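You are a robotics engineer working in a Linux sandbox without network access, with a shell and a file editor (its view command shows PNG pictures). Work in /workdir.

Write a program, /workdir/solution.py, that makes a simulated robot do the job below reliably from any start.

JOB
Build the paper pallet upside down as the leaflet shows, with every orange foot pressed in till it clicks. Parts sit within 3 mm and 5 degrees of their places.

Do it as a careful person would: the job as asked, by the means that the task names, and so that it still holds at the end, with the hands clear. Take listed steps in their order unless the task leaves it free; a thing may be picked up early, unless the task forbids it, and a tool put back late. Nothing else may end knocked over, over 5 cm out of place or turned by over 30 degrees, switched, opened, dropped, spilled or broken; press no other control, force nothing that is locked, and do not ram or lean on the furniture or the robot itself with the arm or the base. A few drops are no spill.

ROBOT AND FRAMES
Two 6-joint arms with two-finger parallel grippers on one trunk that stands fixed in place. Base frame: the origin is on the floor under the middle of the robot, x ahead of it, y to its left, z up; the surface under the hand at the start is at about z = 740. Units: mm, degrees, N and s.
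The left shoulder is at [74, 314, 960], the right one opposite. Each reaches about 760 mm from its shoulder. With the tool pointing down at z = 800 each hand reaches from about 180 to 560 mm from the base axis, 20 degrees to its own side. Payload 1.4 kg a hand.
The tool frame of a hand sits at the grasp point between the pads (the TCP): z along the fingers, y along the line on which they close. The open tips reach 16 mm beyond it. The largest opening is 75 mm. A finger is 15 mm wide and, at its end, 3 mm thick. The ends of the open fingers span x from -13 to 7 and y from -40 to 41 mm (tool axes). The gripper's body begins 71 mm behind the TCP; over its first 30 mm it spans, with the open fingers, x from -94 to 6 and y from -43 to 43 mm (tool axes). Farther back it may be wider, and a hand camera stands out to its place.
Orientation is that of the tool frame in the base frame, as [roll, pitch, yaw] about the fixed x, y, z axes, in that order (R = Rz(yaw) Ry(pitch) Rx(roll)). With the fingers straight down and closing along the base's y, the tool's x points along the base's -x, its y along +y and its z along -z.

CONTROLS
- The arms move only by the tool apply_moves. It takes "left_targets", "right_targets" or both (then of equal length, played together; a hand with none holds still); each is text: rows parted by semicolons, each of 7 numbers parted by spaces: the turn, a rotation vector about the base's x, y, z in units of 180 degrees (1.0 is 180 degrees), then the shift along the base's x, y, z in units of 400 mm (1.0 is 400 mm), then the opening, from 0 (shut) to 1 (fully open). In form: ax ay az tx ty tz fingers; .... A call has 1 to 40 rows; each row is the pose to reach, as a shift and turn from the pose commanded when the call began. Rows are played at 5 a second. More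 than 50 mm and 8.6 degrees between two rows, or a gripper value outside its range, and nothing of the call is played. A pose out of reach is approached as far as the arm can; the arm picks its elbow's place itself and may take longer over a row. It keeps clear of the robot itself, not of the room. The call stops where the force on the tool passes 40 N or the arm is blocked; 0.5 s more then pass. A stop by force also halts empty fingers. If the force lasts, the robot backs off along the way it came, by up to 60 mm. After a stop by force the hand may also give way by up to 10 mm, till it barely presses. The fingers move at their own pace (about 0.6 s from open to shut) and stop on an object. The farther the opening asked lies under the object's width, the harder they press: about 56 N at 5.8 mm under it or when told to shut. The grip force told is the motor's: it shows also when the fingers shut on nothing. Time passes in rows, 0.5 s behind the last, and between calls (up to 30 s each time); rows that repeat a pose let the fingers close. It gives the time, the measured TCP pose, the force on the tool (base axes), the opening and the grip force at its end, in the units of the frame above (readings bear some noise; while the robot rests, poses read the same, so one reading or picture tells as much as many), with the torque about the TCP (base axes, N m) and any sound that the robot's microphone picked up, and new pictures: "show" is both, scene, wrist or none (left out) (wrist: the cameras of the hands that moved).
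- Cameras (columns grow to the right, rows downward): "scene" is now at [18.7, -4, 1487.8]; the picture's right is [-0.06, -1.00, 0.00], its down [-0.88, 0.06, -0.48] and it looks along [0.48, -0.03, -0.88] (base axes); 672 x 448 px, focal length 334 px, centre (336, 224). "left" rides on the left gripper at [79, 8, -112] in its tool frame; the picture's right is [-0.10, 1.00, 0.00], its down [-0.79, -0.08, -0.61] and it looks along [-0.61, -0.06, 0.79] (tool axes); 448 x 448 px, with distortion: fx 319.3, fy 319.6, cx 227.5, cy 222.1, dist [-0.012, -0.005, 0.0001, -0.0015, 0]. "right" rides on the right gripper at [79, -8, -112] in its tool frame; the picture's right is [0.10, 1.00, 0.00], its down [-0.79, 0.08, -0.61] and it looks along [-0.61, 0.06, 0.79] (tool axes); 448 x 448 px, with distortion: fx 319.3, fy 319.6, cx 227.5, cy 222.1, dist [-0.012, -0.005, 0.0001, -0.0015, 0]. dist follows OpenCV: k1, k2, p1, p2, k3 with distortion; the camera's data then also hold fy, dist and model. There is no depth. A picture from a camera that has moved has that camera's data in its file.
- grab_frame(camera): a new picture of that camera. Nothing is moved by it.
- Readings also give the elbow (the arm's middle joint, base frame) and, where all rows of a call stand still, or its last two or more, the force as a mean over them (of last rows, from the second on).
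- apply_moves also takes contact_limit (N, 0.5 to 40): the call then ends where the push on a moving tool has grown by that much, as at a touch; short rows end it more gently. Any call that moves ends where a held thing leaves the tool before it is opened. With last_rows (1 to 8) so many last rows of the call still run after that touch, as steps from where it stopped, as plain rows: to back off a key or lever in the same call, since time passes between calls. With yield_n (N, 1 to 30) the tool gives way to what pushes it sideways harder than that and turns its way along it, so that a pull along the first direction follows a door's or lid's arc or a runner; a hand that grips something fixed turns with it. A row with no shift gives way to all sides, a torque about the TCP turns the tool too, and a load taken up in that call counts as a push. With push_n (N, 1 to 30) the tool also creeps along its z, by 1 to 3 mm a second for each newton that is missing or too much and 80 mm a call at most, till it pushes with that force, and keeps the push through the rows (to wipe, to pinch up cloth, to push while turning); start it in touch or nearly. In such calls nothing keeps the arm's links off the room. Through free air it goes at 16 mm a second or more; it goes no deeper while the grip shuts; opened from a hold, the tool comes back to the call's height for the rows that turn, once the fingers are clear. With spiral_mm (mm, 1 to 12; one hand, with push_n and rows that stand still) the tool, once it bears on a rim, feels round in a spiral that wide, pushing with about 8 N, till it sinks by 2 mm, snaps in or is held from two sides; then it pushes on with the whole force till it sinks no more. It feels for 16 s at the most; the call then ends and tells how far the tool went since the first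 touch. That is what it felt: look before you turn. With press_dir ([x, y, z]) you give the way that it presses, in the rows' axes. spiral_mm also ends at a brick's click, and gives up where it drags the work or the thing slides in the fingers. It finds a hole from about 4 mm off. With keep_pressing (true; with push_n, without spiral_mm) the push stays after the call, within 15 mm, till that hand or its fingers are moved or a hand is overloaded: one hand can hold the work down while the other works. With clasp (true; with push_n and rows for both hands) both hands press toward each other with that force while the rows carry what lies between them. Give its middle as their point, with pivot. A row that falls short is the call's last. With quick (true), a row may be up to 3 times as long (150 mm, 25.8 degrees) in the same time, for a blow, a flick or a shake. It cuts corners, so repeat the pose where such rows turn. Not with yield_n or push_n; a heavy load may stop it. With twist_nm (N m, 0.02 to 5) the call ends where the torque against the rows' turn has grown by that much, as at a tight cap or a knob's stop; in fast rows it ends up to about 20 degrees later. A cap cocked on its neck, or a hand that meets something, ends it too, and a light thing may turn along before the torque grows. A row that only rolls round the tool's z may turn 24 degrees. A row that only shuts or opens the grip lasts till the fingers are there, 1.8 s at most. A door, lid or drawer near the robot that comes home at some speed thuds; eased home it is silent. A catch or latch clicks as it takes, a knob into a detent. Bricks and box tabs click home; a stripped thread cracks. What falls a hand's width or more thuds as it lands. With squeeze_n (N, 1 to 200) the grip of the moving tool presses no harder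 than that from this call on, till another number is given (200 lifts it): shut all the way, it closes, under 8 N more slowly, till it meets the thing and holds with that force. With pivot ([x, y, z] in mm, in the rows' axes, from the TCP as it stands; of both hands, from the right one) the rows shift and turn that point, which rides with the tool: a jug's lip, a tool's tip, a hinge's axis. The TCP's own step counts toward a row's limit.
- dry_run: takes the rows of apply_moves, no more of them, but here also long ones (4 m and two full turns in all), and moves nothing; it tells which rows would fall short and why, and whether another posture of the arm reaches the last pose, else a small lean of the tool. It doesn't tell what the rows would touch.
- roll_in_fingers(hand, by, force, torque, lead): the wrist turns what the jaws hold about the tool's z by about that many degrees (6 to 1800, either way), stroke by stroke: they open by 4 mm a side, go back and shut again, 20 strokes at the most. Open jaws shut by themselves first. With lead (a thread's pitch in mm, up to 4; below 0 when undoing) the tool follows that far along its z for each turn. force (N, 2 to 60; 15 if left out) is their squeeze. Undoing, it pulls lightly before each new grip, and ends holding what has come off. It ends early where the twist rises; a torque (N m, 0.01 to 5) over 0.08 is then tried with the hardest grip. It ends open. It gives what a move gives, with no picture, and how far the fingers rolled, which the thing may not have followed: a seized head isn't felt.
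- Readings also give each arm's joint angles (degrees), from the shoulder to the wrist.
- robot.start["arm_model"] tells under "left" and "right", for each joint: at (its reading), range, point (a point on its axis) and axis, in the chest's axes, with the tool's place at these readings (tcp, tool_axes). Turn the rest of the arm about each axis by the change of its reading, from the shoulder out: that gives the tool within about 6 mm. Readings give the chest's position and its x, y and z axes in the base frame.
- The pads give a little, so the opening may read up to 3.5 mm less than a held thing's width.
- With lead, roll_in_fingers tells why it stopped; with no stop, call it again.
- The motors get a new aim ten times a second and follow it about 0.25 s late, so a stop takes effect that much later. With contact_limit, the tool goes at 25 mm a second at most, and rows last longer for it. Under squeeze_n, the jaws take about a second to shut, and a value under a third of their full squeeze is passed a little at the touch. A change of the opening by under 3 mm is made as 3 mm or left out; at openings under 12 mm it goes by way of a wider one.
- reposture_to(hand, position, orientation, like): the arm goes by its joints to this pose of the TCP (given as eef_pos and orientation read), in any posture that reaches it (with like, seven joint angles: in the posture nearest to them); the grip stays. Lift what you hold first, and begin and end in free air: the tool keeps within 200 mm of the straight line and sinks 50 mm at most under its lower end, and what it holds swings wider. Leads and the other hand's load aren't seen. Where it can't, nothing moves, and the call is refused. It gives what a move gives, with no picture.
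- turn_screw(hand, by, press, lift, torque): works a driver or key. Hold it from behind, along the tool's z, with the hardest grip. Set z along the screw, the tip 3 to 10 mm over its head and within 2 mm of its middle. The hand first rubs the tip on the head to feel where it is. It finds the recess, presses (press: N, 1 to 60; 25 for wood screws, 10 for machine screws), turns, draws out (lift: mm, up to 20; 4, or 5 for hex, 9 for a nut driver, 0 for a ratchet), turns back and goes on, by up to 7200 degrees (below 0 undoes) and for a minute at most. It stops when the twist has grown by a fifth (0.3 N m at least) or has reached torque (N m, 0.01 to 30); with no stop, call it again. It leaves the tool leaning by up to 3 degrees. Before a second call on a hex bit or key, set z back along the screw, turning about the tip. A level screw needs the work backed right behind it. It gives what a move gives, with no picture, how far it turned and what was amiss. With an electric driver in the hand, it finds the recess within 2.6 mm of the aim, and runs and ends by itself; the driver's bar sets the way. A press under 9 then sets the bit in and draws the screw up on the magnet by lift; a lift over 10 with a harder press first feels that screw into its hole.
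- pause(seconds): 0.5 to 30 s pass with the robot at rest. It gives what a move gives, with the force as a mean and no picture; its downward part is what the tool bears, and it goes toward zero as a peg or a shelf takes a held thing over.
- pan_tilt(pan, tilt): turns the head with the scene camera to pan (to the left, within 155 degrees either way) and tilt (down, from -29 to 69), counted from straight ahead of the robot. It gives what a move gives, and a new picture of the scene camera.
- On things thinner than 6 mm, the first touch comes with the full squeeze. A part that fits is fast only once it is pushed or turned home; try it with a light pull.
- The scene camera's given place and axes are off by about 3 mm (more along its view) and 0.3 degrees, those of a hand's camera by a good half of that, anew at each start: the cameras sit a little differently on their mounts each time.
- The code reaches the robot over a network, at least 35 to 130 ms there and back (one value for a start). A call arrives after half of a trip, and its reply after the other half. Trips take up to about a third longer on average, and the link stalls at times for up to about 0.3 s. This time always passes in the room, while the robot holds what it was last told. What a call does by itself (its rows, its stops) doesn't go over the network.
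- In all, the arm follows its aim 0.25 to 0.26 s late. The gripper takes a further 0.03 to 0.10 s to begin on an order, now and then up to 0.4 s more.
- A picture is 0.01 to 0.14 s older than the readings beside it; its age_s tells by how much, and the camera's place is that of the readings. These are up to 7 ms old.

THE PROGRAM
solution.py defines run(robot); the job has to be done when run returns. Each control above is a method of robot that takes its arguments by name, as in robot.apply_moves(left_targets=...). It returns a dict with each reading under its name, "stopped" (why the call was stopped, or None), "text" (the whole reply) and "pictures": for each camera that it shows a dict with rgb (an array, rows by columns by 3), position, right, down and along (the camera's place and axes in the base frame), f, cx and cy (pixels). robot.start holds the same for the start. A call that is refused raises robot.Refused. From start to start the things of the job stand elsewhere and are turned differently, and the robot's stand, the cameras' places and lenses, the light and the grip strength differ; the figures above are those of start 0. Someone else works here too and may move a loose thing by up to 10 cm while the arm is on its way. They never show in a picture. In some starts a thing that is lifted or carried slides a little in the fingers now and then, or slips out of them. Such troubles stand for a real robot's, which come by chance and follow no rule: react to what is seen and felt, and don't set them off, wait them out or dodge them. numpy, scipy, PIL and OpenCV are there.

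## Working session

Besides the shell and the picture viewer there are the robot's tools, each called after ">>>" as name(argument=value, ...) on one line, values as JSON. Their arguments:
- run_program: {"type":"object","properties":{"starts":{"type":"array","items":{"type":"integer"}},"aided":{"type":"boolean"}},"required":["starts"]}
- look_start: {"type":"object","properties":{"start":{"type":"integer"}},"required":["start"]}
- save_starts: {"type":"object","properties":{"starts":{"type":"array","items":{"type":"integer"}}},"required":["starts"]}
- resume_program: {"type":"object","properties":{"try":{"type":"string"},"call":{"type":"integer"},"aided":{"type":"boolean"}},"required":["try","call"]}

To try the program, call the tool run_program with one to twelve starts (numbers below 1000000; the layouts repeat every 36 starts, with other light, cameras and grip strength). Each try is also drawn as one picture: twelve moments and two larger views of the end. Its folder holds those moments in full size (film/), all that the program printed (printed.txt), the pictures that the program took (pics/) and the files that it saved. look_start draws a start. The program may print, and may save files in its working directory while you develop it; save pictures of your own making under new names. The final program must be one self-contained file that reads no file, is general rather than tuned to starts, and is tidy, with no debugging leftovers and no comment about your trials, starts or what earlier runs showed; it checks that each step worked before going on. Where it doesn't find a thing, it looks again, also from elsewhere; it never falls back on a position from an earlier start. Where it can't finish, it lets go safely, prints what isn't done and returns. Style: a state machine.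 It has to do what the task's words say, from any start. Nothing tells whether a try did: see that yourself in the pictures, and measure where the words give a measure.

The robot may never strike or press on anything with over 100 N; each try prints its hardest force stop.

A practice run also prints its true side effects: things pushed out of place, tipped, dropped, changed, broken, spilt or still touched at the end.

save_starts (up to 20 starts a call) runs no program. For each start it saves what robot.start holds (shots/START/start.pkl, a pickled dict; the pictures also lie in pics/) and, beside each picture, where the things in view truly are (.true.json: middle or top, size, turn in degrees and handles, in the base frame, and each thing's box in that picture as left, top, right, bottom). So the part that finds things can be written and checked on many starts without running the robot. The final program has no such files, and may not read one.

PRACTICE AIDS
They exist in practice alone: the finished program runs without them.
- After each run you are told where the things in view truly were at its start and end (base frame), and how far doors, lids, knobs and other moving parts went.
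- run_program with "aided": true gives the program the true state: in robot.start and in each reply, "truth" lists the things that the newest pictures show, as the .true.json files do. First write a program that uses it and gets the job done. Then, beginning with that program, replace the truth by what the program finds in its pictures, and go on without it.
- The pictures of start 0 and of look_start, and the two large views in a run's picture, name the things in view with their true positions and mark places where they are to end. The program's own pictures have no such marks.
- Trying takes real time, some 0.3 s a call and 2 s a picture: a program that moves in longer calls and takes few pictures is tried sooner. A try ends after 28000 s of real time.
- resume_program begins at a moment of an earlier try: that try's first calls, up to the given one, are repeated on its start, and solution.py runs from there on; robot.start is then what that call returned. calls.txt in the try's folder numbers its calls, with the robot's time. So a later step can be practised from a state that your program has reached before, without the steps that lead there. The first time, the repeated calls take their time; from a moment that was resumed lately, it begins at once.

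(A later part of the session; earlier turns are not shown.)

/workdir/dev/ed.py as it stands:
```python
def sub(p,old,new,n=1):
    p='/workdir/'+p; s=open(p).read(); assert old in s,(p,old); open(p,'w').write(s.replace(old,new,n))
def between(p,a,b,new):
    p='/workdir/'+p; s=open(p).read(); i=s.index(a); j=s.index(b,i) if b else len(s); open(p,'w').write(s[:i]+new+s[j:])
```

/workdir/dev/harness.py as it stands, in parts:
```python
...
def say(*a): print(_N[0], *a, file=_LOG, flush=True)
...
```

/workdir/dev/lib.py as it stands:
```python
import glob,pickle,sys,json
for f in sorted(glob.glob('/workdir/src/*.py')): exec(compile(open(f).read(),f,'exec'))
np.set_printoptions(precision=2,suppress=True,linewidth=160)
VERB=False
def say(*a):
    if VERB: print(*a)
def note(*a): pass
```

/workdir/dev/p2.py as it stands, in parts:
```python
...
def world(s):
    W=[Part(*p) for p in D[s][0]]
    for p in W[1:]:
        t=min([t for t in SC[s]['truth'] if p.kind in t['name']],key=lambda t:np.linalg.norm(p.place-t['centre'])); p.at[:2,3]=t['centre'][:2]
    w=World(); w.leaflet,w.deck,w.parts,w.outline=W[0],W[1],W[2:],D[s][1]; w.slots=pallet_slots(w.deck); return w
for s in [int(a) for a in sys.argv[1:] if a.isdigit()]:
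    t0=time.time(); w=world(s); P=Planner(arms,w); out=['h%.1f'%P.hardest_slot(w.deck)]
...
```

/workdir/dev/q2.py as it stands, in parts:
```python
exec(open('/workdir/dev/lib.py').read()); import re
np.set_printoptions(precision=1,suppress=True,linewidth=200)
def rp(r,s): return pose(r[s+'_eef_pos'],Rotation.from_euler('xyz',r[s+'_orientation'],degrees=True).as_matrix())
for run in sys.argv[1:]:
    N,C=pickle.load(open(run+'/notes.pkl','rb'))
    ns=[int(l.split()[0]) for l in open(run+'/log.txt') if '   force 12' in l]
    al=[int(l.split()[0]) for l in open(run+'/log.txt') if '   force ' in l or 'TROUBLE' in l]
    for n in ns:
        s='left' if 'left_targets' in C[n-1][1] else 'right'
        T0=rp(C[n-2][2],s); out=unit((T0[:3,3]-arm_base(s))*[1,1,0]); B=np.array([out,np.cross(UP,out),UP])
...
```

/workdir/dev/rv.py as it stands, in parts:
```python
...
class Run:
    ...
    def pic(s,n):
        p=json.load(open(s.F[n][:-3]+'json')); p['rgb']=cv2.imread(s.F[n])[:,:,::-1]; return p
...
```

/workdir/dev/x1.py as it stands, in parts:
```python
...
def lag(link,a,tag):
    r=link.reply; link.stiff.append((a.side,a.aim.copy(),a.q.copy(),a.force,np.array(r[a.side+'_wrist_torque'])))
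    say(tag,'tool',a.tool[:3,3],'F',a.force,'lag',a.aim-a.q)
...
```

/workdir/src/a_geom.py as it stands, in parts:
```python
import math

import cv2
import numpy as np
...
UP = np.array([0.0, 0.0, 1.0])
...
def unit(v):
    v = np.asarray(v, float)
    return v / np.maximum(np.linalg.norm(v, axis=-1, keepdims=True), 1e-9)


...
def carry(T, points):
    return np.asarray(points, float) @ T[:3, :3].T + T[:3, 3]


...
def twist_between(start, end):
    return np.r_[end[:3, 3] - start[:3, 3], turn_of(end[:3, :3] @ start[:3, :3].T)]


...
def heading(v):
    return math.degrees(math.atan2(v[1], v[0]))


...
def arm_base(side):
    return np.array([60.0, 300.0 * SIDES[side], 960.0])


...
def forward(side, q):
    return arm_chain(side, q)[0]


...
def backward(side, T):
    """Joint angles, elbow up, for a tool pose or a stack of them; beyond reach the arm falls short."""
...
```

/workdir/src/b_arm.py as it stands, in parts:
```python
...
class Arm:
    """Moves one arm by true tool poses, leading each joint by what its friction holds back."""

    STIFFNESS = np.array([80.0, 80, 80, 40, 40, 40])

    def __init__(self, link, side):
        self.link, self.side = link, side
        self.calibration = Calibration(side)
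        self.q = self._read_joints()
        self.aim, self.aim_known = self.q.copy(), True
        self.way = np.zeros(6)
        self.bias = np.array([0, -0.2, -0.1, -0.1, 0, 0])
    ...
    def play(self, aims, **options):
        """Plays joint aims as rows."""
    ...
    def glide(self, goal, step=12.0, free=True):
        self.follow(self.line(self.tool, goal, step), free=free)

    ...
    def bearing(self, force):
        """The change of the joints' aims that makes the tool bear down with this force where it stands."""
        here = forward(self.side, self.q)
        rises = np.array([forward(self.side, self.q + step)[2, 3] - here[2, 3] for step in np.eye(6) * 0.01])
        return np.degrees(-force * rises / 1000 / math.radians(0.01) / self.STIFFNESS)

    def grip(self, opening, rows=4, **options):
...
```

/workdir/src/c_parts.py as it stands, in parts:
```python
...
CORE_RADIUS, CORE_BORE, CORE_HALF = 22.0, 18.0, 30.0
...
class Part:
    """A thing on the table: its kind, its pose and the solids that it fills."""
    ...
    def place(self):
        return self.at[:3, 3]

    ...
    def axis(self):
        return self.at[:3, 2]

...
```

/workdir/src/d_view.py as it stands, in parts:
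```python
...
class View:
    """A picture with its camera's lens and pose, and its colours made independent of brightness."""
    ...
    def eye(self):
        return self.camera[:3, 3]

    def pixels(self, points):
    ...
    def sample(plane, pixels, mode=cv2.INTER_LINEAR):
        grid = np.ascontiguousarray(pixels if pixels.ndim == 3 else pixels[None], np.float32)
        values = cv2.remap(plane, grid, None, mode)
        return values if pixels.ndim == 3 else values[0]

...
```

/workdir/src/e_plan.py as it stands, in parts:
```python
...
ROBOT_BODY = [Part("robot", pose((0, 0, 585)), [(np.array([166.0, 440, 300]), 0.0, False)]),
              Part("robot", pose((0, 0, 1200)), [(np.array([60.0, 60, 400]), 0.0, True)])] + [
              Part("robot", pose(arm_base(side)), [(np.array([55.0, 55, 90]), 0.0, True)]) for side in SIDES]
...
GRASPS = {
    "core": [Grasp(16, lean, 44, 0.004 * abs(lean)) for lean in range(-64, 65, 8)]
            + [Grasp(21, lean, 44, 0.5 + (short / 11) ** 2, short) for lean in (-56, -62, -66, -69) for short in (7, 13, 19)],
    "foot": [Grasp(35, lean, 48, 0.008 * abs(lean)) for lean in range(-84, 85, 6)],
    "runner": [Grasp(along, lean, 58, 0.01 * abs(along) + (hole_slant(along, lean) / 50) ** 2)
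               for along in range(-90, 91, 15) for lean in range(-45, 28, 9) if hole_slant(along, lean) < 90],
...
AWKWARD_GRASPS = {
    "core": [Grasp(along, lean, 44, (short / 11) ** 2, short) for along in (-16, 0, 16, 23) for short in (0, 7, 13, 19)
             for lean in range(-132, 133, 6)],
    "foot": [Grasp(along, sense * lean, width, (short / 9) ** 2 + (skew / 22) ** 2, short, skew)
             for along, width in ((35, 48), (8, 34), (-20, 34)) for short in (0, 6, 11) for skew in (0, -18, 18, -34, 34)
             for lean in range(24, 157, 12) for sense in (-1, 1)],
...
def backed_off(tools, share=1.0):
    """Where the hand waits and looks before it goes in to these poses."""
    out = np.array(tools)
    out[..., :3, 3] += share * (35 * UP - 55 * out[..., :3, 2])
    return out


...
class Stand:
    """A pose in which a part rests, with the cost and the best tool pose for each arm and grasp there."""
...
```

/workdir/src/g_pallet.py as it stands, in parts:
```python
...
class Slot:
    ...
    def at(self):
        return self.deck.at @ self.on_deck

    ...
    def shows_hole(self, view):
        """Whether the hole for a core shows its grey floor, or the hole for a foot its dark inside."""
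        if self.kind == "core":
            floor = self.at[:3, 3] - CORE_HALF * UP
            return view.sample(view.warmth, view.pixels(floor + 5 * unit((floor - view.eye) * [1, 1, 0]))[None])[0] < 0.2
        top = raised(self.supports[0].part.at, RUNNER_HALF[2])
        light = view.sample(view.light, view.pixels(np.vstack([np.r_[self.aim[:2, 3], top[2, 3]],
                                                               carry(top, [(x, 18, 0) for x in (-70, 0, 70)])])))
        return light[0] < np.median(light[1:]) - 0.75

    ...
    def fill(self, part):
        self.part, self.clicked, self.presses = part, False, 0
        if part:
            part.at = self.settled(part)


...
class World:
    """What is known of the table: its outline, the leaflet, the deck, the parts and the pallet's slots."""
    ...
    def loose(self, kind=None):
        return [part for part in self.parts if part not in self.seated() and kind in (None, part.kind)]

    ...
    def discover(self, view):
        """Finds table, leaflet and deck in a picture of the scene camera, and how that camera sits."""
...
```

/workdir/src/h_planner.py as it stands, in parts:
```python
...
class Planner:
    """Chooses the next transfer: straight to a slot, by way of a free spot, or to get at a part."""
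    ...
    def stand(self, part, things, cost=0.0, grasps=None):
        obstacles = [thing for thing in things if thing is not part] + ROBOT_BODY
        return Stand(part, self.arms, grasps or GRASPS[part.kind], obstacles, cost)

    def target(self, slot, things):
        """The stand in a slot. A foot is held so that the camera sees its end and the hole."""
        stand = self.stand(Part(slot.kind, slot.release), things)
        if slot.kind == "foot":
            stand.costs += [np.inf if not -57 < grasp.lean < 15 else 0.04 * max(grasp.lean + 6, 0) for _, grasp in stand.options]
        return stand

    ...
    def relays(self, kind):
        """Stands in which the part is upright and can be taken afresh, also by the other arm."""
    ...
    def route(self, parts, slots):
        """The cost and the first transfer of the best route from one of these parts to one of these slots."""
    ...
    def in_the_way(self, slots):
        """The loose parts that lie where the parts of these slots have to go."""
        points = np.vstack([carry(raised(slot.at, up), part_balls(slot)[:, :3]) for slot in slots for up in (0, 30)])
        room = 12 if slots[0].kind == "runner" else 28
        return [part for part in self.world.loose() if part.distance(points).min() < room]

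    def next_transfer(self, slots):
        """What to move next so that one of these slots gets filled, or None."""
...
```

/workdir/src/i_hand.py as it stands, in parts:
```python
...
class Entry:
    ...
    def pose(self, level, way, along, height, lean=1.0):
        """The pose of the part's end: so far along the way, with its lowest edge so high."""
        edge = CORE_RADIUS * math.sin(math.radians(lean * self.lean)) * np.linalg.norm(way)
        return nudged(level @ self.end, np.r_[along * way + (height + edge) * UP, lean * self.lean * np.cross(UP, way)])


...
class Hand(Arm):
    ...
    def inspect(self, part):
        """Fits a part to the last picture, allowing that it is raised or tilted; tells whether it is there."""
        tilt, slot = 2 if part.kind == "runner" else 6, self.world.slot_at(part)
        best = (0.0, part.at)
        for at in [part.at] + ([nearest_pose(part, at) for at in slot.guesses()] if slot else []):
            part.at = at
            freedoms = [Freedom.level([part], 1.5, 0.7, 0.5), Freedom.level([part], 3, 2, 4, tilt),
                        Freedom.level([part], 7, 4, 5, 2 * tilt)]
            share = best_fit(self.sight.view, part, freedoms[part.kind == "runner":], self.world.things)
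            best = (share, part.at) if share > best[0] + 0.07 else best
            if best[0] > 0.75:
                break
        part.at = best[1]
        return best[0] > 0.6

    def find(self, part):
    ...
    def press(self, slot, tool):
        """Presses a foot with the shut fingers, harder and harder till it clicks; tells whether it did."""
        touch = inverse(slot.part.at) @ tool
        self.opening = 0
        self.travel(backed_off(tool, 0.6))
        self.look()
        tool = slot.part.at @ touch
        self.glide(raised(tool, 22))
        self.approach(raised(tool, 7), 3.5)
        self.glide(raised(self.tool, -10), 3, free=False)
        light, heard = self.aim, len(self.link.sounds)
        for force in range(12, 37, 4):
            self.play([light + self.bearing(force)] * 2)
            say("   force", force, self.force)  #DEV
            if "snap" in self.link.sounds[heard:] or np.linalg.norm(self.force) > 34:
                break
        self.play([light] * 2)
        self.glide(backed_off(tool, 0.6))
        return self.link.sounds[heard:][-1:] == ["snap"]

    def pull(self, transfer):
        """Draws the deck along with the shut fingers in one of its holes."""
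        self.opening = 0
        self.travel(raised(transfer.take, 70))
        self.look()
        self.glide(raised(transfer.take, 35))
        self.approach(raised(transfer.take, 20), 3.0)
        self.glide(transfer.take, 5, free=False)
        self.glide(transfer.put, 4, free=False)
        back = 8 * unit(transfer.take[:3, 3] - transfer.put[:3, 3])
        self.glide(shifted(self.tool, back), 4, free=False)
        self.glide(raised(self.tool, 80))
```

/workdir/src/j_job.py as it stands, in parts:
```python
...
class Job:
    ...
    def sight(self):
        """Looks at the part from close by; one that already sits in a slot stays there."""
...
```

```bash
cd /workdir; cat > dev/q3.py <<'E'
exec(open('/workdir/dev/lib.py').read()); import re
np.set_printoptions(precision=2,suppress=True,linewidth=200)
def rp(r,s): return pose(r[s+'_eef_pos'],Rotation.from_euler('xyz',r[s+'_orientation'],degrees=True).as_matrix())
def J(s,q):
    h=forward(s,q); return np.array([twist_between(h,forward(s,q+d))*np.r_[[1e-3]*3,[np.pi/180]*3]/math.radians(.01) for d in np.eye(6)*.01]).T
K=np.array([80.,80,80,40,40,40])
for run in sys.argv[1:]:
    N,C=pickle.load(open(run+'/notes.pkl','rb'))
    ns=[int(l.split()[0]) for l in open(run+'/log.txt') if '   force 12' in l]
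    al=[int(l.split()[0]) for l in open(run+'/log.txt') if '   force ' in l]
    for n in ns:
        s='left' if 'left_targets' in C[n-1][1] else 'right'
        def st(k):
            r=C[k-1][2]; q=backward(s,rp(r,s)); return q,-J(s,q).T@np.r_[r[s+'_force'],r[s+'_wrist_torque']]
        q0,t0=st(n-1); k=n; f=12; qp=q0; txt='%d q%s'%(n,q0[1:4].round())
        while k in al:
            q,t=st(k); d=-f*J(s,qp)[2]/K-np.radians(q-q0)
            txt+=' | want%s got%s'%((d*K)[1:4].round(1),(t-t0)[1:4].round(1)); k+=1; f+=4; qp=q
        print(re.sub(r'\s+',' ',txt).replace('. ',' ').replace('[ ','['))
E
python dev/q3.py runs/019_start6 runs/020_start4 runs/020_start15 | cut -c1-260
```

```text
482 q[37 86 34.] | want[4.8 3.3 1.2] got[5.4 3.2 0.4] | want[6.6 4.2 1.4] got[7.5 4 0.2]
491 q[10 123 36.] | want[3 2.1 0.3] got[3.8 2.9 -0.1]
500 q[49 66 42.] | want[6 2 1.9] got[8.6 4.7 0.5]
508 q[21 109 39.] | want[3.7 2.4 0.2] got[2.9 1.6 -0.4] | want[4.9 3.1 0.2] got[4.6 2.6 -0.6]
517 q[42 77 44.] | want[5.2 2.5 1.2] got[5.6 3.4 0.4] | want[6.9 3.5 1.2] got[7.3 3.3 -0.6]
526 q[4 130 35.] | want[2.4 2.2 0.4] got[3.4 3 -0 ]
495 q[50 66 34.] | want[5.8 3.8 1.7] got[6.6 3.4 0.4] | want[8.2 4.3 2.4] got[10.2 5.7 0.9]
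504 q[23 107 39.] | want[3.8 2.3 0.7] got[4.8 3.6 0.4] | want[5.3 2.8 0.7] got[6.4 4.4 0.1]
514 q[57 55 29.] | want[6.2 3 3.8] got[6 3.4 0.9]
524 q[29 97 33.] | want[4.5 2.7 1.2] got[4.9 3.4 0.6] | want[6.3 3.1 1.5] got[6.5 3.9 0.2]
533 q[50 66 32.] | want[6 2.6 2.9] got[7.6 4.5 1.1] | want[8.4 2.4 5.3] got[8.7 5 1.1]
544 q[20 111 35.] | want[3.7 2.4 0.7] got[4 3 0.2] | want[4.8 3.1 0.8] got[5.3 3.6 -0.1]
555 q[57 53 32.] | want[7 2.7 2.2] got[7.4 3.6 0.4] | want[9.3 3.7 2.9] got[8.4 3.7 0 ] | want[11.4 4.8 3.4] got[10.7 5.3 0.6]
567 q[50 65 33.] | want[6.3 2.8 1.7] got[7.1 3.7 0.4] | want[8.3 4 2.2] got[9.4 5.1 0.7] | want[10.3 4.8 2.7] got[10.7 5.3 0.4]
579 q[57 55 30.] | want[6.4 3.5 1.9] got[9.3 5.3 1.4] | want[8.5 5 2.4] got[11.5 6.4 1.4] | want[10.9 5.5 3.2] got[12.8 6.7 1.2]
593 q[50 64 34.] | want[5.8 4 1.2] got[6.7 3.3 0.2] | want[7.9 5.1 1.7] got[9.4 5 0.7] | want[9.6 6.7 2 ] got[11.2 5.7 0.5]
559 q[53 58 37.] | want[5.7 2.8 2.9] got[5.5 2.2 -0.3] | want[7.4 4.3 3.9] got[7.8 4.1 0.6]
572 q[31 95 35.] | want[4.6 3 0.6] got[5.2 2.9 -0 ] | want[6.5 3.3 1.1] got[7.1 4.3 0.2]
583 q[13 120 35.] | want[3.3 2.2 0.7] got[2.9 2.2 0.1] | want[4.7 2.6 0.7] got[4.3 3.5 0.3]
593 q[49 69 23.] | want[6.1 3.2 3 ] got[7.7 4.3 1 ] | want[8.1 4.6 3.8] got[9.1 4.7 0.9] | want[10.3 5.2 4.4] got[11.8 6.2 1.3]
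603 q[32 92 34.] | want[4.6 2.5 1.5] got[4.6 2.8 0.3] | want[6.1 3.4 1.8] got[7 4.5 0.5]
612 q[8 125 31.] | want[2.9 2.6 0.7] got[3.2 2.7 0.2] | want[4.1 3.1 0.9] got[5 4.4 0.4]
622 q[54 57 39.] | want[6.6 1.6 2.1] got[8.6 5.1 1.1] | want[8.5 2.9 2.4] got[9.6 5.3 0.8] | want[10.6 4.1 2.7] got[11.2 5.7 0.5] | want[12 5.1 3 ] got[12 5.9 0.3]
637 q[53 59 38.] | want[6.4 2.5 1.7] got[7.8 4.1 0.4] | want[8.5 3.4 2.2] got[9.8 5.1 0.5] | want[10.9 3.7 2.9] got[11.9 6.1 0.6] | want[12.1 4.9 3.2] got[12.7 6 0.2]
```

```bash
cd /workdir; head -40 runs/020_start9/log.txt | cut -c1-200; cat dev/rv.py; cat dev/ov.py
```

```text
0 == prepare
3 == survey
4 deck 0.002818936064670652 0.9625468164794008
4 found in slot core [261.8 -28.3 780. ] [36.6 25.1 15.3 15.3 29.6 70.1 73.3 25.2 17.6 13.3]
4 found in slot core [261.6 131.7 780. ] [31.6 19.7 10.6 19.5 22.9 31.  69.  40.9 17.5 12.2]
4 found foot [360.5 442.5 761. ] [0.9 0.4 0.1] 0.92
4 found foot [289.3 523.2 761. ] [-1.   0.   0.1] 0.94
4 found foot [527.7 366.7 761. ] [-1.   0.1  0.1] 0.94
4 found foot [325. 287. 761.] [-0.7 -0.7  0.1] 0.86
4 found foot [459.3 226.3 761. ] [0.6 0.8 0.1] 0.84
4 found foot [651.5 368.2 761. ] [-0.5  0.9  0.1] 0.9
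4 found runner [ 394.9 -532.9  748. ] [0. 0. 1.] 0.98
4 found runner [ 388.3 -286.5  748. ] [0. 0. 1.] 0.96
4 found runner [ 368.9 -386.5  748. ] [0. 0. 1.] 0.96
4 found core [199.8 466.6 770. ] [0. 0. 1.] 0.8
4 found core [207.4 254.2 770. ] [0. 0. 1.] 0.82
4 found core [269.9 390.  770. ] [0. 0. 1.] 0.88
4 found core [417.9 331.8 770. ] [0. 0. 1.] 0.81
4    world [375.0, -30.0, 750.0] -90.0 [-3.2  1.9] missing [0, 0, 0] bad [('core', [256.0, -27.0, 785.0], ([210.0, 252.0, 770.0], 0)), ('core', [255.0, 127.0, 785.0], ([210.0, 252.0, 770.0], 0))]
4 == calibrate
6    look d120/128 [-1.  -3.5  1.2 -2.1  1.   0.5]
8    look d99/106 c0/1 r52/52 [ 1.2  0.5 -0.2  0.2 -0.  -0.1]
10    look d70/70 c5/6 r33/34 [ 0.5 -1.3  0.5 -0.1 -0.1 -0.1]
13    look d128/136 [-2.5  1.2 -4.2  0.3 -0.8 -1.7]
15    look d69/76 c0/1 f43/44 [ 1.7 -1.2 -0.3 -0.2 -0.2  0.3]
17    look d54/57 c4/7 f31/31 [ 1.8  2.5  0.5  0.2 -0.   0.1]
18 == plan
18 PLAN core right [256.1 -28.3 785. ] -> [261.8 -28.3 780. ] slot a16 l16 s0 k0 0.2
18 == sight
20    look d70/74 [ 0.  -2.5 -1.7 -0.6  0.   0.1]
20       fit 0.22 [44.5] [ 4.9 -0.5  0.1 -0.   0.  -0. ]
20       fit 0.26 [44.2] [ 3.   1.3 -0.4 -4.7 -0.7 -0.1]
20       fit 0.57 [43.6] [-9.  -2.6 -3.2  2.6  8.1  0.1]
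20       fit 0.12 [42.4] [ 3.3  0.2  0.1 -0.   0.  -0. ]
20       fit 0.12 [45.4] [-0.   1.7  3.4 -8.1 10.8  0. ]
20       fit 0.65 [46.9] [-17.9  -3.    3.6   5.   -1.3  -0. ]
20       fit 0.16 [48.7] [ 3.4  0.2  0.1 -0.   0.  -0. ]
20       fit 0.16 [48.7] [ 3.7  0.1 -0.   0.4 -0.2 -0. ]
20       fit 0.63 [47.6] [-19.   -3.6  -4.9   4.   -0.6   0. ]
20       fit 0.12 [47.5] [ 0.1  0.  -0.   0.  -0.  -0. ]
exec(open('/workdir/dev/lib.py').read())
def note(*a): pass
class Run:
    def __init__(s,d):
        s.d=d; s.N,s.C=pickle.load(open(d+'/notes.pkl','rb'))
        files=sorted([f for f in glob.glob(d+'/pics/*.png') if '/000_' not in f],key=lambda f:int(f.split('/')[-1].split('_')[0]))
        s.F=dict(zip([k+1 for k,c in enumerate(s.C) if c[0] in('grab_frame','pan_tilt')],files))
    def pic(s,n):
        p=json.load(open(s.F[n][:-3]+'json')); p['rgb']=cv2.imread(s.F[n])[:,:,::-1]; return p
    def get(s,note):
        v=View(s.pic(note['n'])); v.camera=note['camera'].copy(); v.free=np.unpackbits(note['free'])[:v.free.size].reshape(v.free.shape).copy()
        return v,[Part(k,a.copy()) for k,a in note['parts']]
    def note(s,n,tag): return [x for x in s.N if x['n']==n and x['tag']==tag][-1]
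def draw(v,fit,sc=2.0):
    im=np.clip(255*(v.rgb[:,:,::-1]/255)**.75,0,255).astype(np.uint8); im=cv2.resize(im,None,fx=sc,fy=sc,interpolation=cv2.INTER_CUBIC).copy()
    if hasattr(fit,'debug'):
        for p,fo,o in zip(v.pixels(fit.debug[0]),fit.debug[4],fit.debug[5]):
            cv2.circle(im,tuple(np.round(((p+.5)*sc-.5)*8).astype(int).tolist()),8,(0,0,255) if not fo else (0,255,255) if abs(o)>1 else (0,255,0),-1,cv2.LINE_AA,3)
    return im
def sheet(ims,n=None):
    n=n or min(len(ims),int(1800/ims[0].shape[1])); ims=list(ims)
    while len(ims)%n: ims.append(ims[0]*0)
    cv2.imwrite('/workdir/dev/a.png',np.vstack([np.hstack(ims[i:i+n]) for i in range(0,len(ims),n)]))
# usage: ov.py RUNDIR calls [scale] [raw]  -> dev/a.png with fitted edges
import sys,pickle,cv2,numpy as np,glob
d=sys.argv[1]; N,C=pickle.load(open(d+'/notes.pkl','rb')); sc=float(sys.argv[3]) if len(sys.argv)>3 else .66; raw='raw' in sys.argv
idx=[]
for t in sys.argv[2].split(','):
    a=t.split('-'); idx+=list(range(int(a[0]),int(a[-1])+1))
ims=[]
files=sorted([f for f in glob.glob(d+'/pics/*.png') if '/000_' not in f],key=lambda f:int(f.split('/')[-1].split('_')[0]))
FILES=dict(zip([k+1 for k,c in enumerate(C) if c[0] in('grab_frame','pan_tilt')],files))
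for i in idx:
    for f in [FILES[i]] if i in FILES else []:
        im=cv2.imread(f)
        if 'scene' in f: im=cv2.resize(im[20:330,110:560],(448,448),interpolation=cv2.INTER_CUBIC)
        im=(255*(im/255)**.75).astype(np.uint8); im=cv2.resize(im,None,fx=sc,fy=sc,interpolation=cv2.INTER_AREA if sc<1 else cv2.INTER_CUBIC).copy()
        last={n['tag']:n for n in N if n['n']==i}
        for n in last.values():
            if n['px'] is None or raw or 'scene' in f: continue
            for p,fo,o in zip(n['px'],n['found'],n['off']):
                c=(0,0,255) if not fo else (0,255,255) if abs(o)>1 else (255,255,0) if n['tag']!='look' else (0,255,0)
                cv2.circle(im,tuple(np.round(((p+.5)*sc-.5)*8).astype(int).tolist()),8,c,-1,cv2.LINE_AA,3)
        cv2.putText(im,str(i),(4,im.shape[0]-8),0,.55,(0,255,255),1); ims.append(im)
n=min(len(ims),int(1800/ims[0].shape[1]))
while len(ims)%n: ims.append(ims[0]*0)
cv2.imwrite('/workdir/dev/a.png',np.vstack([np.hstack(ims[i:i+n]) for i in range(0,len(ims),n)]))
```

```bash
cd /workdir; cat > dev/q4.py <<'E'
exec(open('/workdir/dev/rv.py').read())
SC=pickle.load(open('data/scenes.pkl','rb'))
def meas(w,v):
    out=[]
    for s in w.slots[:6]:
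        floor=s.at[:3,3]-CORE_HALF*UP; p=v.pixels(floor+5*unit((floor-v.eye)*[1,1,0]))[None]
        d=v.pixels(carry(w.deck.at,[(x,y,10) for x in (-80,80) for y in (-100,-50,50,100)]))
        out.append((v.sample(v.warmth,p)[0],v.sample(v.light,p)[0]-np.median(v.sample(v.light,d)),np.median(v.sample(v.warmth,d))))
    return np.array(out)
for s in range(0,36,2):
    v=View(SC[s]['pic']); w=World(); w.discover(v); v.camera=v.camera@w.scene_error
    m=meas(w,v); print(s,m[:,0],m[:,1],m[0,2].round(2))
for run in ['019_start6','020_start9','020_start0','020_start4','020_start15']:
    R=Run('runs/'+run); ns=[k+1 for k,c in enumerate(R.C) if c[0]=='grab_frame' and c[1]['camera']=='scene']
    w=World(); v=View(R.pic(ns[0])); w.discover(v)
    for n in (ns[0],ns[min(6,len(ns)-1)]):
        v=View(R.pic(n)); v.camera=v.camera@w.scene_error; m=meas(w,v); print(run,n,m[:,0],m[:,1],m[0,2].round(2))
E
python dev/q4.py
```

```text
0 [0.14 0.18 0.16 0.12 0.17 0.13] [-0.86  0.05 -0.9  -0.8  -0.98 -0.8 ] 0.83
2 [0.12 0.14 0.14 0.12 0.17 0.11] [-0.91 -0.82 -0.95 -0.79 -0.9  -0.77] 0.82
4 [0.14 0.12 0.2  0.14 0.22 0.12] [-0.89 -0.89 -1.02 -1.   -1.1  -1.07] 0.82
6 [0.16 0.11 0.12 0.12 0.17 0.12] [-0.74 -0.57 -0.75 -0.68 -0.84 -0.72] 0.83
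8 [0.1  0.07 0.14 0.09 0.13 0.1 ] [-0.95 -0.85 -1.06 -0.89 -1.05 -0.95] 0.8
10 [0.13 0.17 0.14 0.12 0.15 0.15] [-0.85 -0.19 -0.91 -0.83 -0.94 -0.8 ] 0.84
12 [0.12 0.11 0.12 0.09 0.15 0.11] [-0.87 -0.82 -0.91 -0.78 -0.91 -0.83] 0.82
14 [0.09 0.08 0.11 0.09 0.15 0.1 ] [-0.82 -0.77 -0.87 -0.76 -0.88 -0.76] 0.85
16 [0.1  0.15 0.1  0.15 0.08 0.12] [-1.04 -0.45 -1.   -0.64 -1.04 -0.8 ] 0.83
18 [0.1  0.1  0.1  0.11 0.12 0.11] [-0.82 -0.82 -0.82 -0.77 -0.89 -0.74] 0.84
20 [0.16 0.11 0.16 0.14 0.16 0.14] [-0.71 -0.75 -0.69 -0.62 -0.74 -0.64] 0.87
22 [0.13 0.17 0.14 0.11 0.17 0.13] [-0.84  0.01 -0.89 -0.81 -0.94 -0.79] 0.84
24 [0.16 0.13 0.09 0.14 0.1  0.18] [-0.52 -0.86 -0.59 -0.93 -0.6  -0.96] 0.82
26 [0.15 0.14 0.14 0.13 0.17 0.13] [-0.79 -0.83 -0.73 -0.78 -0.87 -0.74] 0.84
28 [0.1  0.11 0.09 0.09 0.09 0.09] [-0.8  -0.64 -0.91 -0.79 -0.93 -0.76] 0.82
30 [0.15 0.11 0.17 0.14 0.18 0.1 ] [-0.91 -0.77 -0.91 -0.95 -1.05 -0.94] 0.83
32 [0.27 0.26 0.12 0.08 0.13 0.1 ] [ 0.06  0.35 -0.93 -0.83 -1.02 -0.99] 0.82
34 [0.15 0.1  0.2  0.13 0.2  0.13] [-0.89 -0.82 -0.93 -0.84 -1.02 -0.85] 0.83
019_start6 4 [0.14 0.08 0.17 0.14 0.23 0.14] [-0.88 -0.74 -1.03 -0.92 -1.07 -0.89] 0.83
019_start6 128 [0.17 0.73 0.78 0.6  0.68 0.6 ] [-0.84 -0.38 -0.44 -0.15 -0.35 -0.51] 0.84
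020_start9 4 [0.25 0.24 0.25 0.25 0.26 0.21] [-0.57 -0.17 -0.78 -0.51 -0.9  -0.73] 0.9
020_start9 60 [0.25 0.24 0.24 0.24 0.28 0.23] [-0.57 -0.17 -0.79 -0.54 -0.92 -0.74] 0.9
020_start0 4 [0.16 0.12 0.19 0.15 0.18 0.14] [-0.82 -0.7  -0.88 -0.91 -0.96 -0.88] 0.86
020_start0 146 [0.81 0.79 0.72 0.64 0.84 0.71] [-0.51 -0.35 -0.33 -0.2  -0.56 -0.32] 0.86
020_start4 4 [0.2  0.22 0.21 0.18 0.16 0.12] [-0.48 -0.26 -0.79 -0.62 -1.23 -1.16] 0.84
020_start4 145 [0.24 0.78 0.76 0.65 0.73 0.66] [-0.47 -0.48 -0.59 -0.39 -0.68 -0.53] 0.86
020_start15 4 [0.14 0.13 0.11 0.12 0.13 0.15] [-0.72 -0.76 -0.8  -0.85 -0.84 -0.98] 0.81
020_start15 136 [0.46 0.55 0.68 0.64 0.52 0.7 ] [-1.11 -1.17 -0.35 -0.26 -0.6  -0.56] 0.8
```

```bash
cd /workdir; cat > /tmp/e.py <<'E'
exec(open('dev/ed.py').read())
sub('src/g_pallet.py',"[None])[0] < 0.2\n","[None])[0] < 0.35\n")
sub('src/b_arm.py',"np.array([80.0, 80, 80, 40, 40, 40])","np.array([80.0, 80, 80, 10, 10, 10])")
sub('src/b_arm.py',"""        return np.degrees(-force * rises / 1000 / math.radians(0.01) / self.STIFFNESS)
""","""        change = np.degrees(-force * rises / 1000 / math.radians(0.01) / self.STIFFNESS)
        return np.r_[change[:3], np.clip(change[3:], -6, 6)]
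""")
between('src/i_hand.py',"        for force in range(12, 37, 4):","    def pull(self",'''        with suppress(Mishap):  # The arm stops by itself where it can press no harder.
            for force in range(12, 37, 2 + 2 * slot.presses):
                self.play([light + self.bearing(force)] * 2)
                say("   force", force, self.force)  #DEV
                if "snap" in self.link.sounds[heard:] or np.linalg.norm(self.force) > 34:
                    break
            self.play([light] * 2)
        self.glide(backed_off(tool, 0.6))
        return "snap" in self.link.sounds[heard:]

''')
sub('src/a_geom.py',"import math\n","import math\nfrom contextlib import suppress\n")
sub('src/i_hand.py',"""        part.at = best[1]
        return best[0] > 0.6
""","""        part.at = best[1]
        return best[0] > (0.8 if slot and slot.kind == "core" and slot.shows_hole(self.sight.view) else 0.6)
""")
E
python /tmp/e.py
cat > dev/top.py <<'E'
# top-down scene pictures of layouts
import pickle,cv2,sys,numpy as np
SC=pickle.load(open('data/scenes.pkl','rb')); ims=[]
for s in map(int,sys.argv[1:]):
    im=cv2.resize(SC[s]['pic']['rgb'][40:350,50:620,::-1],None,fx=1.05,fy=1.05,interpolation=cv2.INTER_CUBIC).copy(); cv2.putText(im,str(s),(5,25),0,0.8,(0,255,255),2); ims.append(im)
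while len(ims)%3: ims.append(ims[0]*0)
cv2.imwrite('dev/a.png',np.vstack([np.hstack(ims[i:i+3]) for i in range(0,len(ims),3)]))
E
python dev/top.py 1 14 18 22 2 12 4 8 19
```

```text
(no output)
```

View /workdir/dev/a.png

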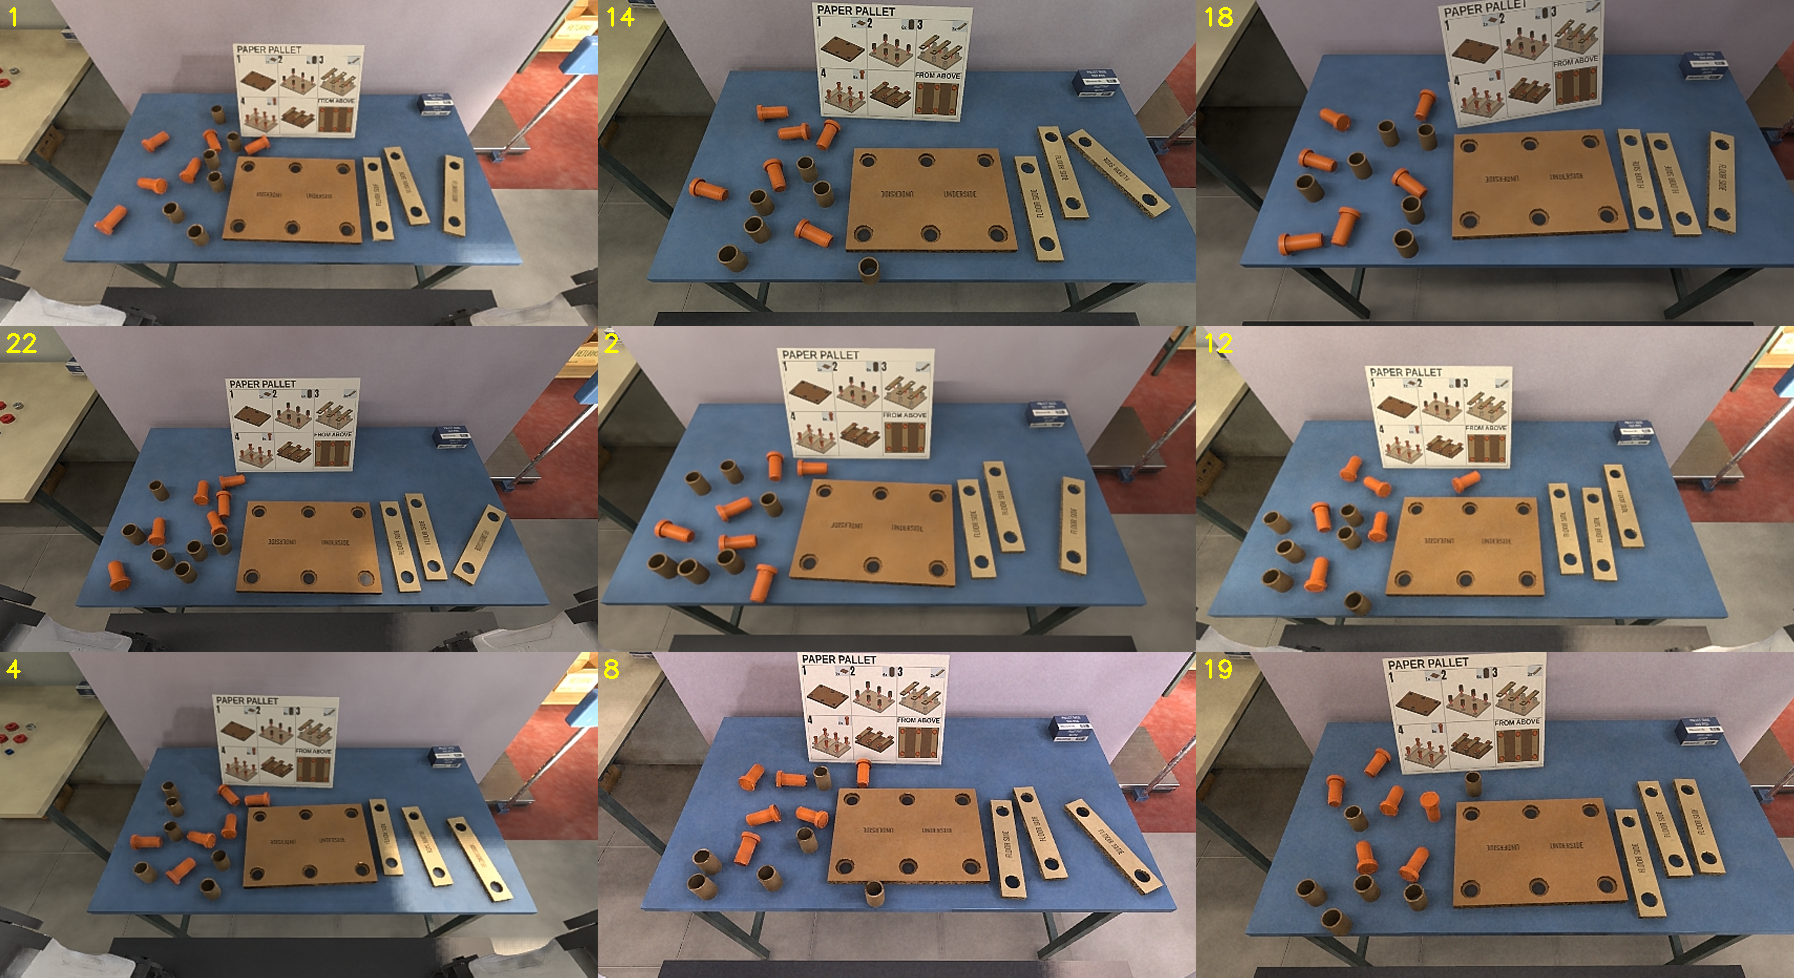

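```bash
cd /workdir; cat > dev/q5.py <<'E'
src=open('/workdir/dev/p2.py').read(); exec(src[:src.index('for s in [int')])
for s in range(36):
    w=world(s); built=[Part(x.kind,x.at) for x in w.slots]; fixed=[w.deck,w.leaflet]+ROBOT_BODY; out=[]
    for p in w.parts:
        if p.kind=='runner': continue
        r=np.linalg.norm((p.place-arm_base('left'))[:2])
        if r<540: continue
        cs=[]
        for ob in ([],fixed,fixed+built*(p.kind=='foot')):
            S=Stand(p,arms,AWKWARD_GRASPS[p.kind],ob+[p]); cs.append(S.costs.min())
        g=S.options[S.costs.argmin()][1]
        if max(cs)>1.9: out.append('%s(%d,%d) r%d h%d: %.1f %.1f %.1f a%ds%dk%d'%(p.kind[0],*p.place[:2],r,(heading(p.axis)-heading(p.place-arm_base('left'))+180)%360-180 if p.axis[2]<.5 else 999,*cs,g.along,g.short,g.skew))
    if out: print(s,' | '.join(out),flush=True)
E
python dev/q5.py
```

```text
0 f(764,421) r714 h-136: 2.3 2.3 2.3 a35s6k-18 | f(764,262) r705 h-129: 2.3 3.1 3.1 a35s6k-34
1 f(671,154) r628 h-46: 1.2 1.3 4.2 a8s11k0 | c(816,311) r756 h999: inf inf inf a-16s0k0
4 f(666,158) r622 h-81: 1.9 4.2 inf a35s0k0
8 f(707,313) r647 h88: 2.9 2.9 2.9 a35s6k34 | f(731,102) r699 h15: 2.0 2.8 inf a35s0k0
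10 c(784,305) r724 h999: 2.0 2.0 2.0 a23s7k0
12 f(622,92) r599 h148: 0.6 0.7 2.6 a-20s6k18
13 f(691,218) r636 h-108: 2.0 2.0 2.3 a35s11k0
14 f(682,297) r622 h-87: 1.9 1.9 1.9 a8s11k0 | f(761,372) r704 h94: inf inf inf a35s0k0
18 f(772,206) r718 h-4: 3.7 3.7 3.7 a-20s11k18
19 f(762,357) r704 h-28: 2.5 2.5 2.5 a-20s11k0
28 f(684,204) r631 h28: 1.0 1.1 2.3 a35s0k34
30 c(754,343) r695 h999: 1.1 2.0 2.0 a23s13k0
32 f(686,0) r694 h-151: 1.1 1.7 inf a35s0k0
33 f(693,340) r634 h76: 1.9 2.2 2.2 a8s11k0 | f(679,219) r624 h-96: 2.0 2.0 2.8 a8s6k0 | f(695,432) r648 h-101: 3.0 3.0 3.0 a35s6k-34
34 f(736,411) r685 h65: 3.3 3.5 3.5 a35s11k18
35 f(682,303) r622 h179: 0.6 0.6 2.1 a35s6k18
```

```bash
cd /workdir; (python dev/p2.py 2 18 > /tmp/a.txt &  python dev/p2.py 12 22 > /tmp/b.txt; wait); cut -c1-700 /tmp/a.txt /tmp/b.txt
```

```text
2 10s 31 h0.5 rR-18:2.1 + + + + + + + + + + + + + + + + + + + + + + + +
18 6s 19 h0.5 cL-32^:1.5 rR-27:2.5 fL30^:4.0 fL-72^:4.4 + STUCK foot [(772.0, 206.0, -12)]
12 14s 31 h0.5 [0:fL(622,92)a35l60s6k18:1.7] rR-18:1.9 + + + + + + + + + + + + + + + + + + + + + + +
22 16s 21 h0.5 rR-27:2.5 fL36^:4.4 + + STUCK foot [(458.0, 267.0, 0)]
```

```bash
cd /workdir; cat > dev/q6.py <<'E'
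src=open('/workdir/dev/p2.py').read(); exec(src[:src.index('for s in [int')])
def go(s,upto):
    w=world(s); P=Planner(arms,w)
    for n in range(upto):
        free=[x for x in w.slots if x.part is None]; free=[x for x in free if x.kind==free[0].kind]
        t=P.next_transfer(free)
        if not t: break
        if t.grasp not in GRASPS[t.part.kind]: P.fetched.append(t.part)
        if n>=upto-5: print(n,t.part.kind,t.arm.side,t.part.place,'->',t.goal[:3,3],t.slot is not None,t.grasp.along,t.grasp.lean,round(t.cost,1))
        t.part.at=t.slot.at if t.slot else t.goal
        if t.slot: t.slot.fill(t.part)
    free=[x for x in w.slots if x.part is None]; free=[x for x in free if x.kind==free[0].kind]
    return w,P,free
for s in (2,12):
    w,P,free=go(s,11); print('in way',[(p.kind,p.place) for p in P.in_the_way(free)])
    print('targets',[(x.at[:2,3],P.target(x,w.things).costs.min().round(1)) for x in free]); print('sources',[(p.place[:2],P.stand(p,w.things).costs.min().round(1)) for p in w.loose('runner')]); print(P.route(w.loose('runner'),free)[0],len(P.relays('runner')))
w,P,free=go(18,21); p=w.loose('foot')[0]; print(p.place,p.axis,Stand(p,arms,AWKWARD_GRASPS['foot'],w.things+ROBOT_BODY).costs.min())
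w,P,free=go(22,23); p=w.loose('foot')[0]; print(p.place,p.axis,Stand(p,arms,AWKWARD_GRASPS['foot'],w.things+ROBOT_BODY).costs.min(), [(t['centre'],t['tilt'],t['yaw']) for t in SC[22]['truth'] if 'foot' in t['name']])
E
python dev/q6.py
```

```text
6 runner right [ 470. -196.  748.] -> [448.98 -95.75 812.  ] True -45 -18 1.8
7 runner right [ 479. -461.  748.] -> [458.  64. 812.] True -45 -18 2.1
8 runner right [ 540. -281.  748.] -> [ 440. -300.  748.] False 0 -15 1.9
9 runner right [ 440. -300.  748.] -> [ 440. -300.  748.] False 0 -15 1.9
10 runner right [ 440. -300.  748.] -> [ 440. -300.  748.] False 0 -15 1.9
in way []
targets [(array([467.02, 223.75]), np.float64(0.5))]
sources [(array([ 440., -300.]), np.float64(1.4))]
inf 2
6 core right [232. 334. 770.] -> [518.76 -82.16 780.  ] True 16 -48 1.6
7 runner right [ 467. -198.  748.] -> [408.76 -82.   812.  ] True -45 -18 1.8
8 runner right [ 450. -292.  748.] -> [409.  78. 812.] True -45 -18 1.9
9 runner right [ 547. -383.  748.] -> [ 440. -300.  748.] False 0 -15 1.9
10 runner right [ 440. -300.  748.] -> [ 440. -300.  748.] False 0 -15 1.9
in way []
targets [(array([409.24, 238.  ]), np.float64(0.4))]
sources [(array([ 440., -300.]), np.float64(1.4))]
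inf 2
16 foot right [432.37 -15.28 801.  ] -> [ 643.33 -245.7   829.  ] True 35 -36 0.8
17 foot left [574. 452. 761.] -> [440. 300. 761.] False 35 -120 1.5
18 foot left [440. 300. 761.] -> [628.43  73.95 829.  ] True 35 -54 1.7
[772. 206. 761.] [ 0.97 -0.21  0.1 ] 3.6801322502267366
18 foot left [526. 252. 761.] -> [440. 450. 761.] False 35 -96 1.0
19 foot left [440. 450. 761.] -> [ 299.19 -102.08  801.  ] False 35 -60 2.7
20 foot right [ 299.19 -102.08  801.  ] -> [ 498.36 -184.11  829.  ] True 35 -18 0.3
[458. 267. 781.] [ 0.  0. -1.] 0.4446077433883885 [([627.0, 237.0, 761.0], 84, -1.0), ([581.0, 332.0, 761.0], 84, 29.0), ([526.0, 252.0, 761.0], 84, 104.0), ([458.0, 267.0, 761.0], 84, 97.0), ([432.0, 441.0, 761.0], 84, 98.0), ([290.0, 517.0, 761.0], 84, 125.0)]
```

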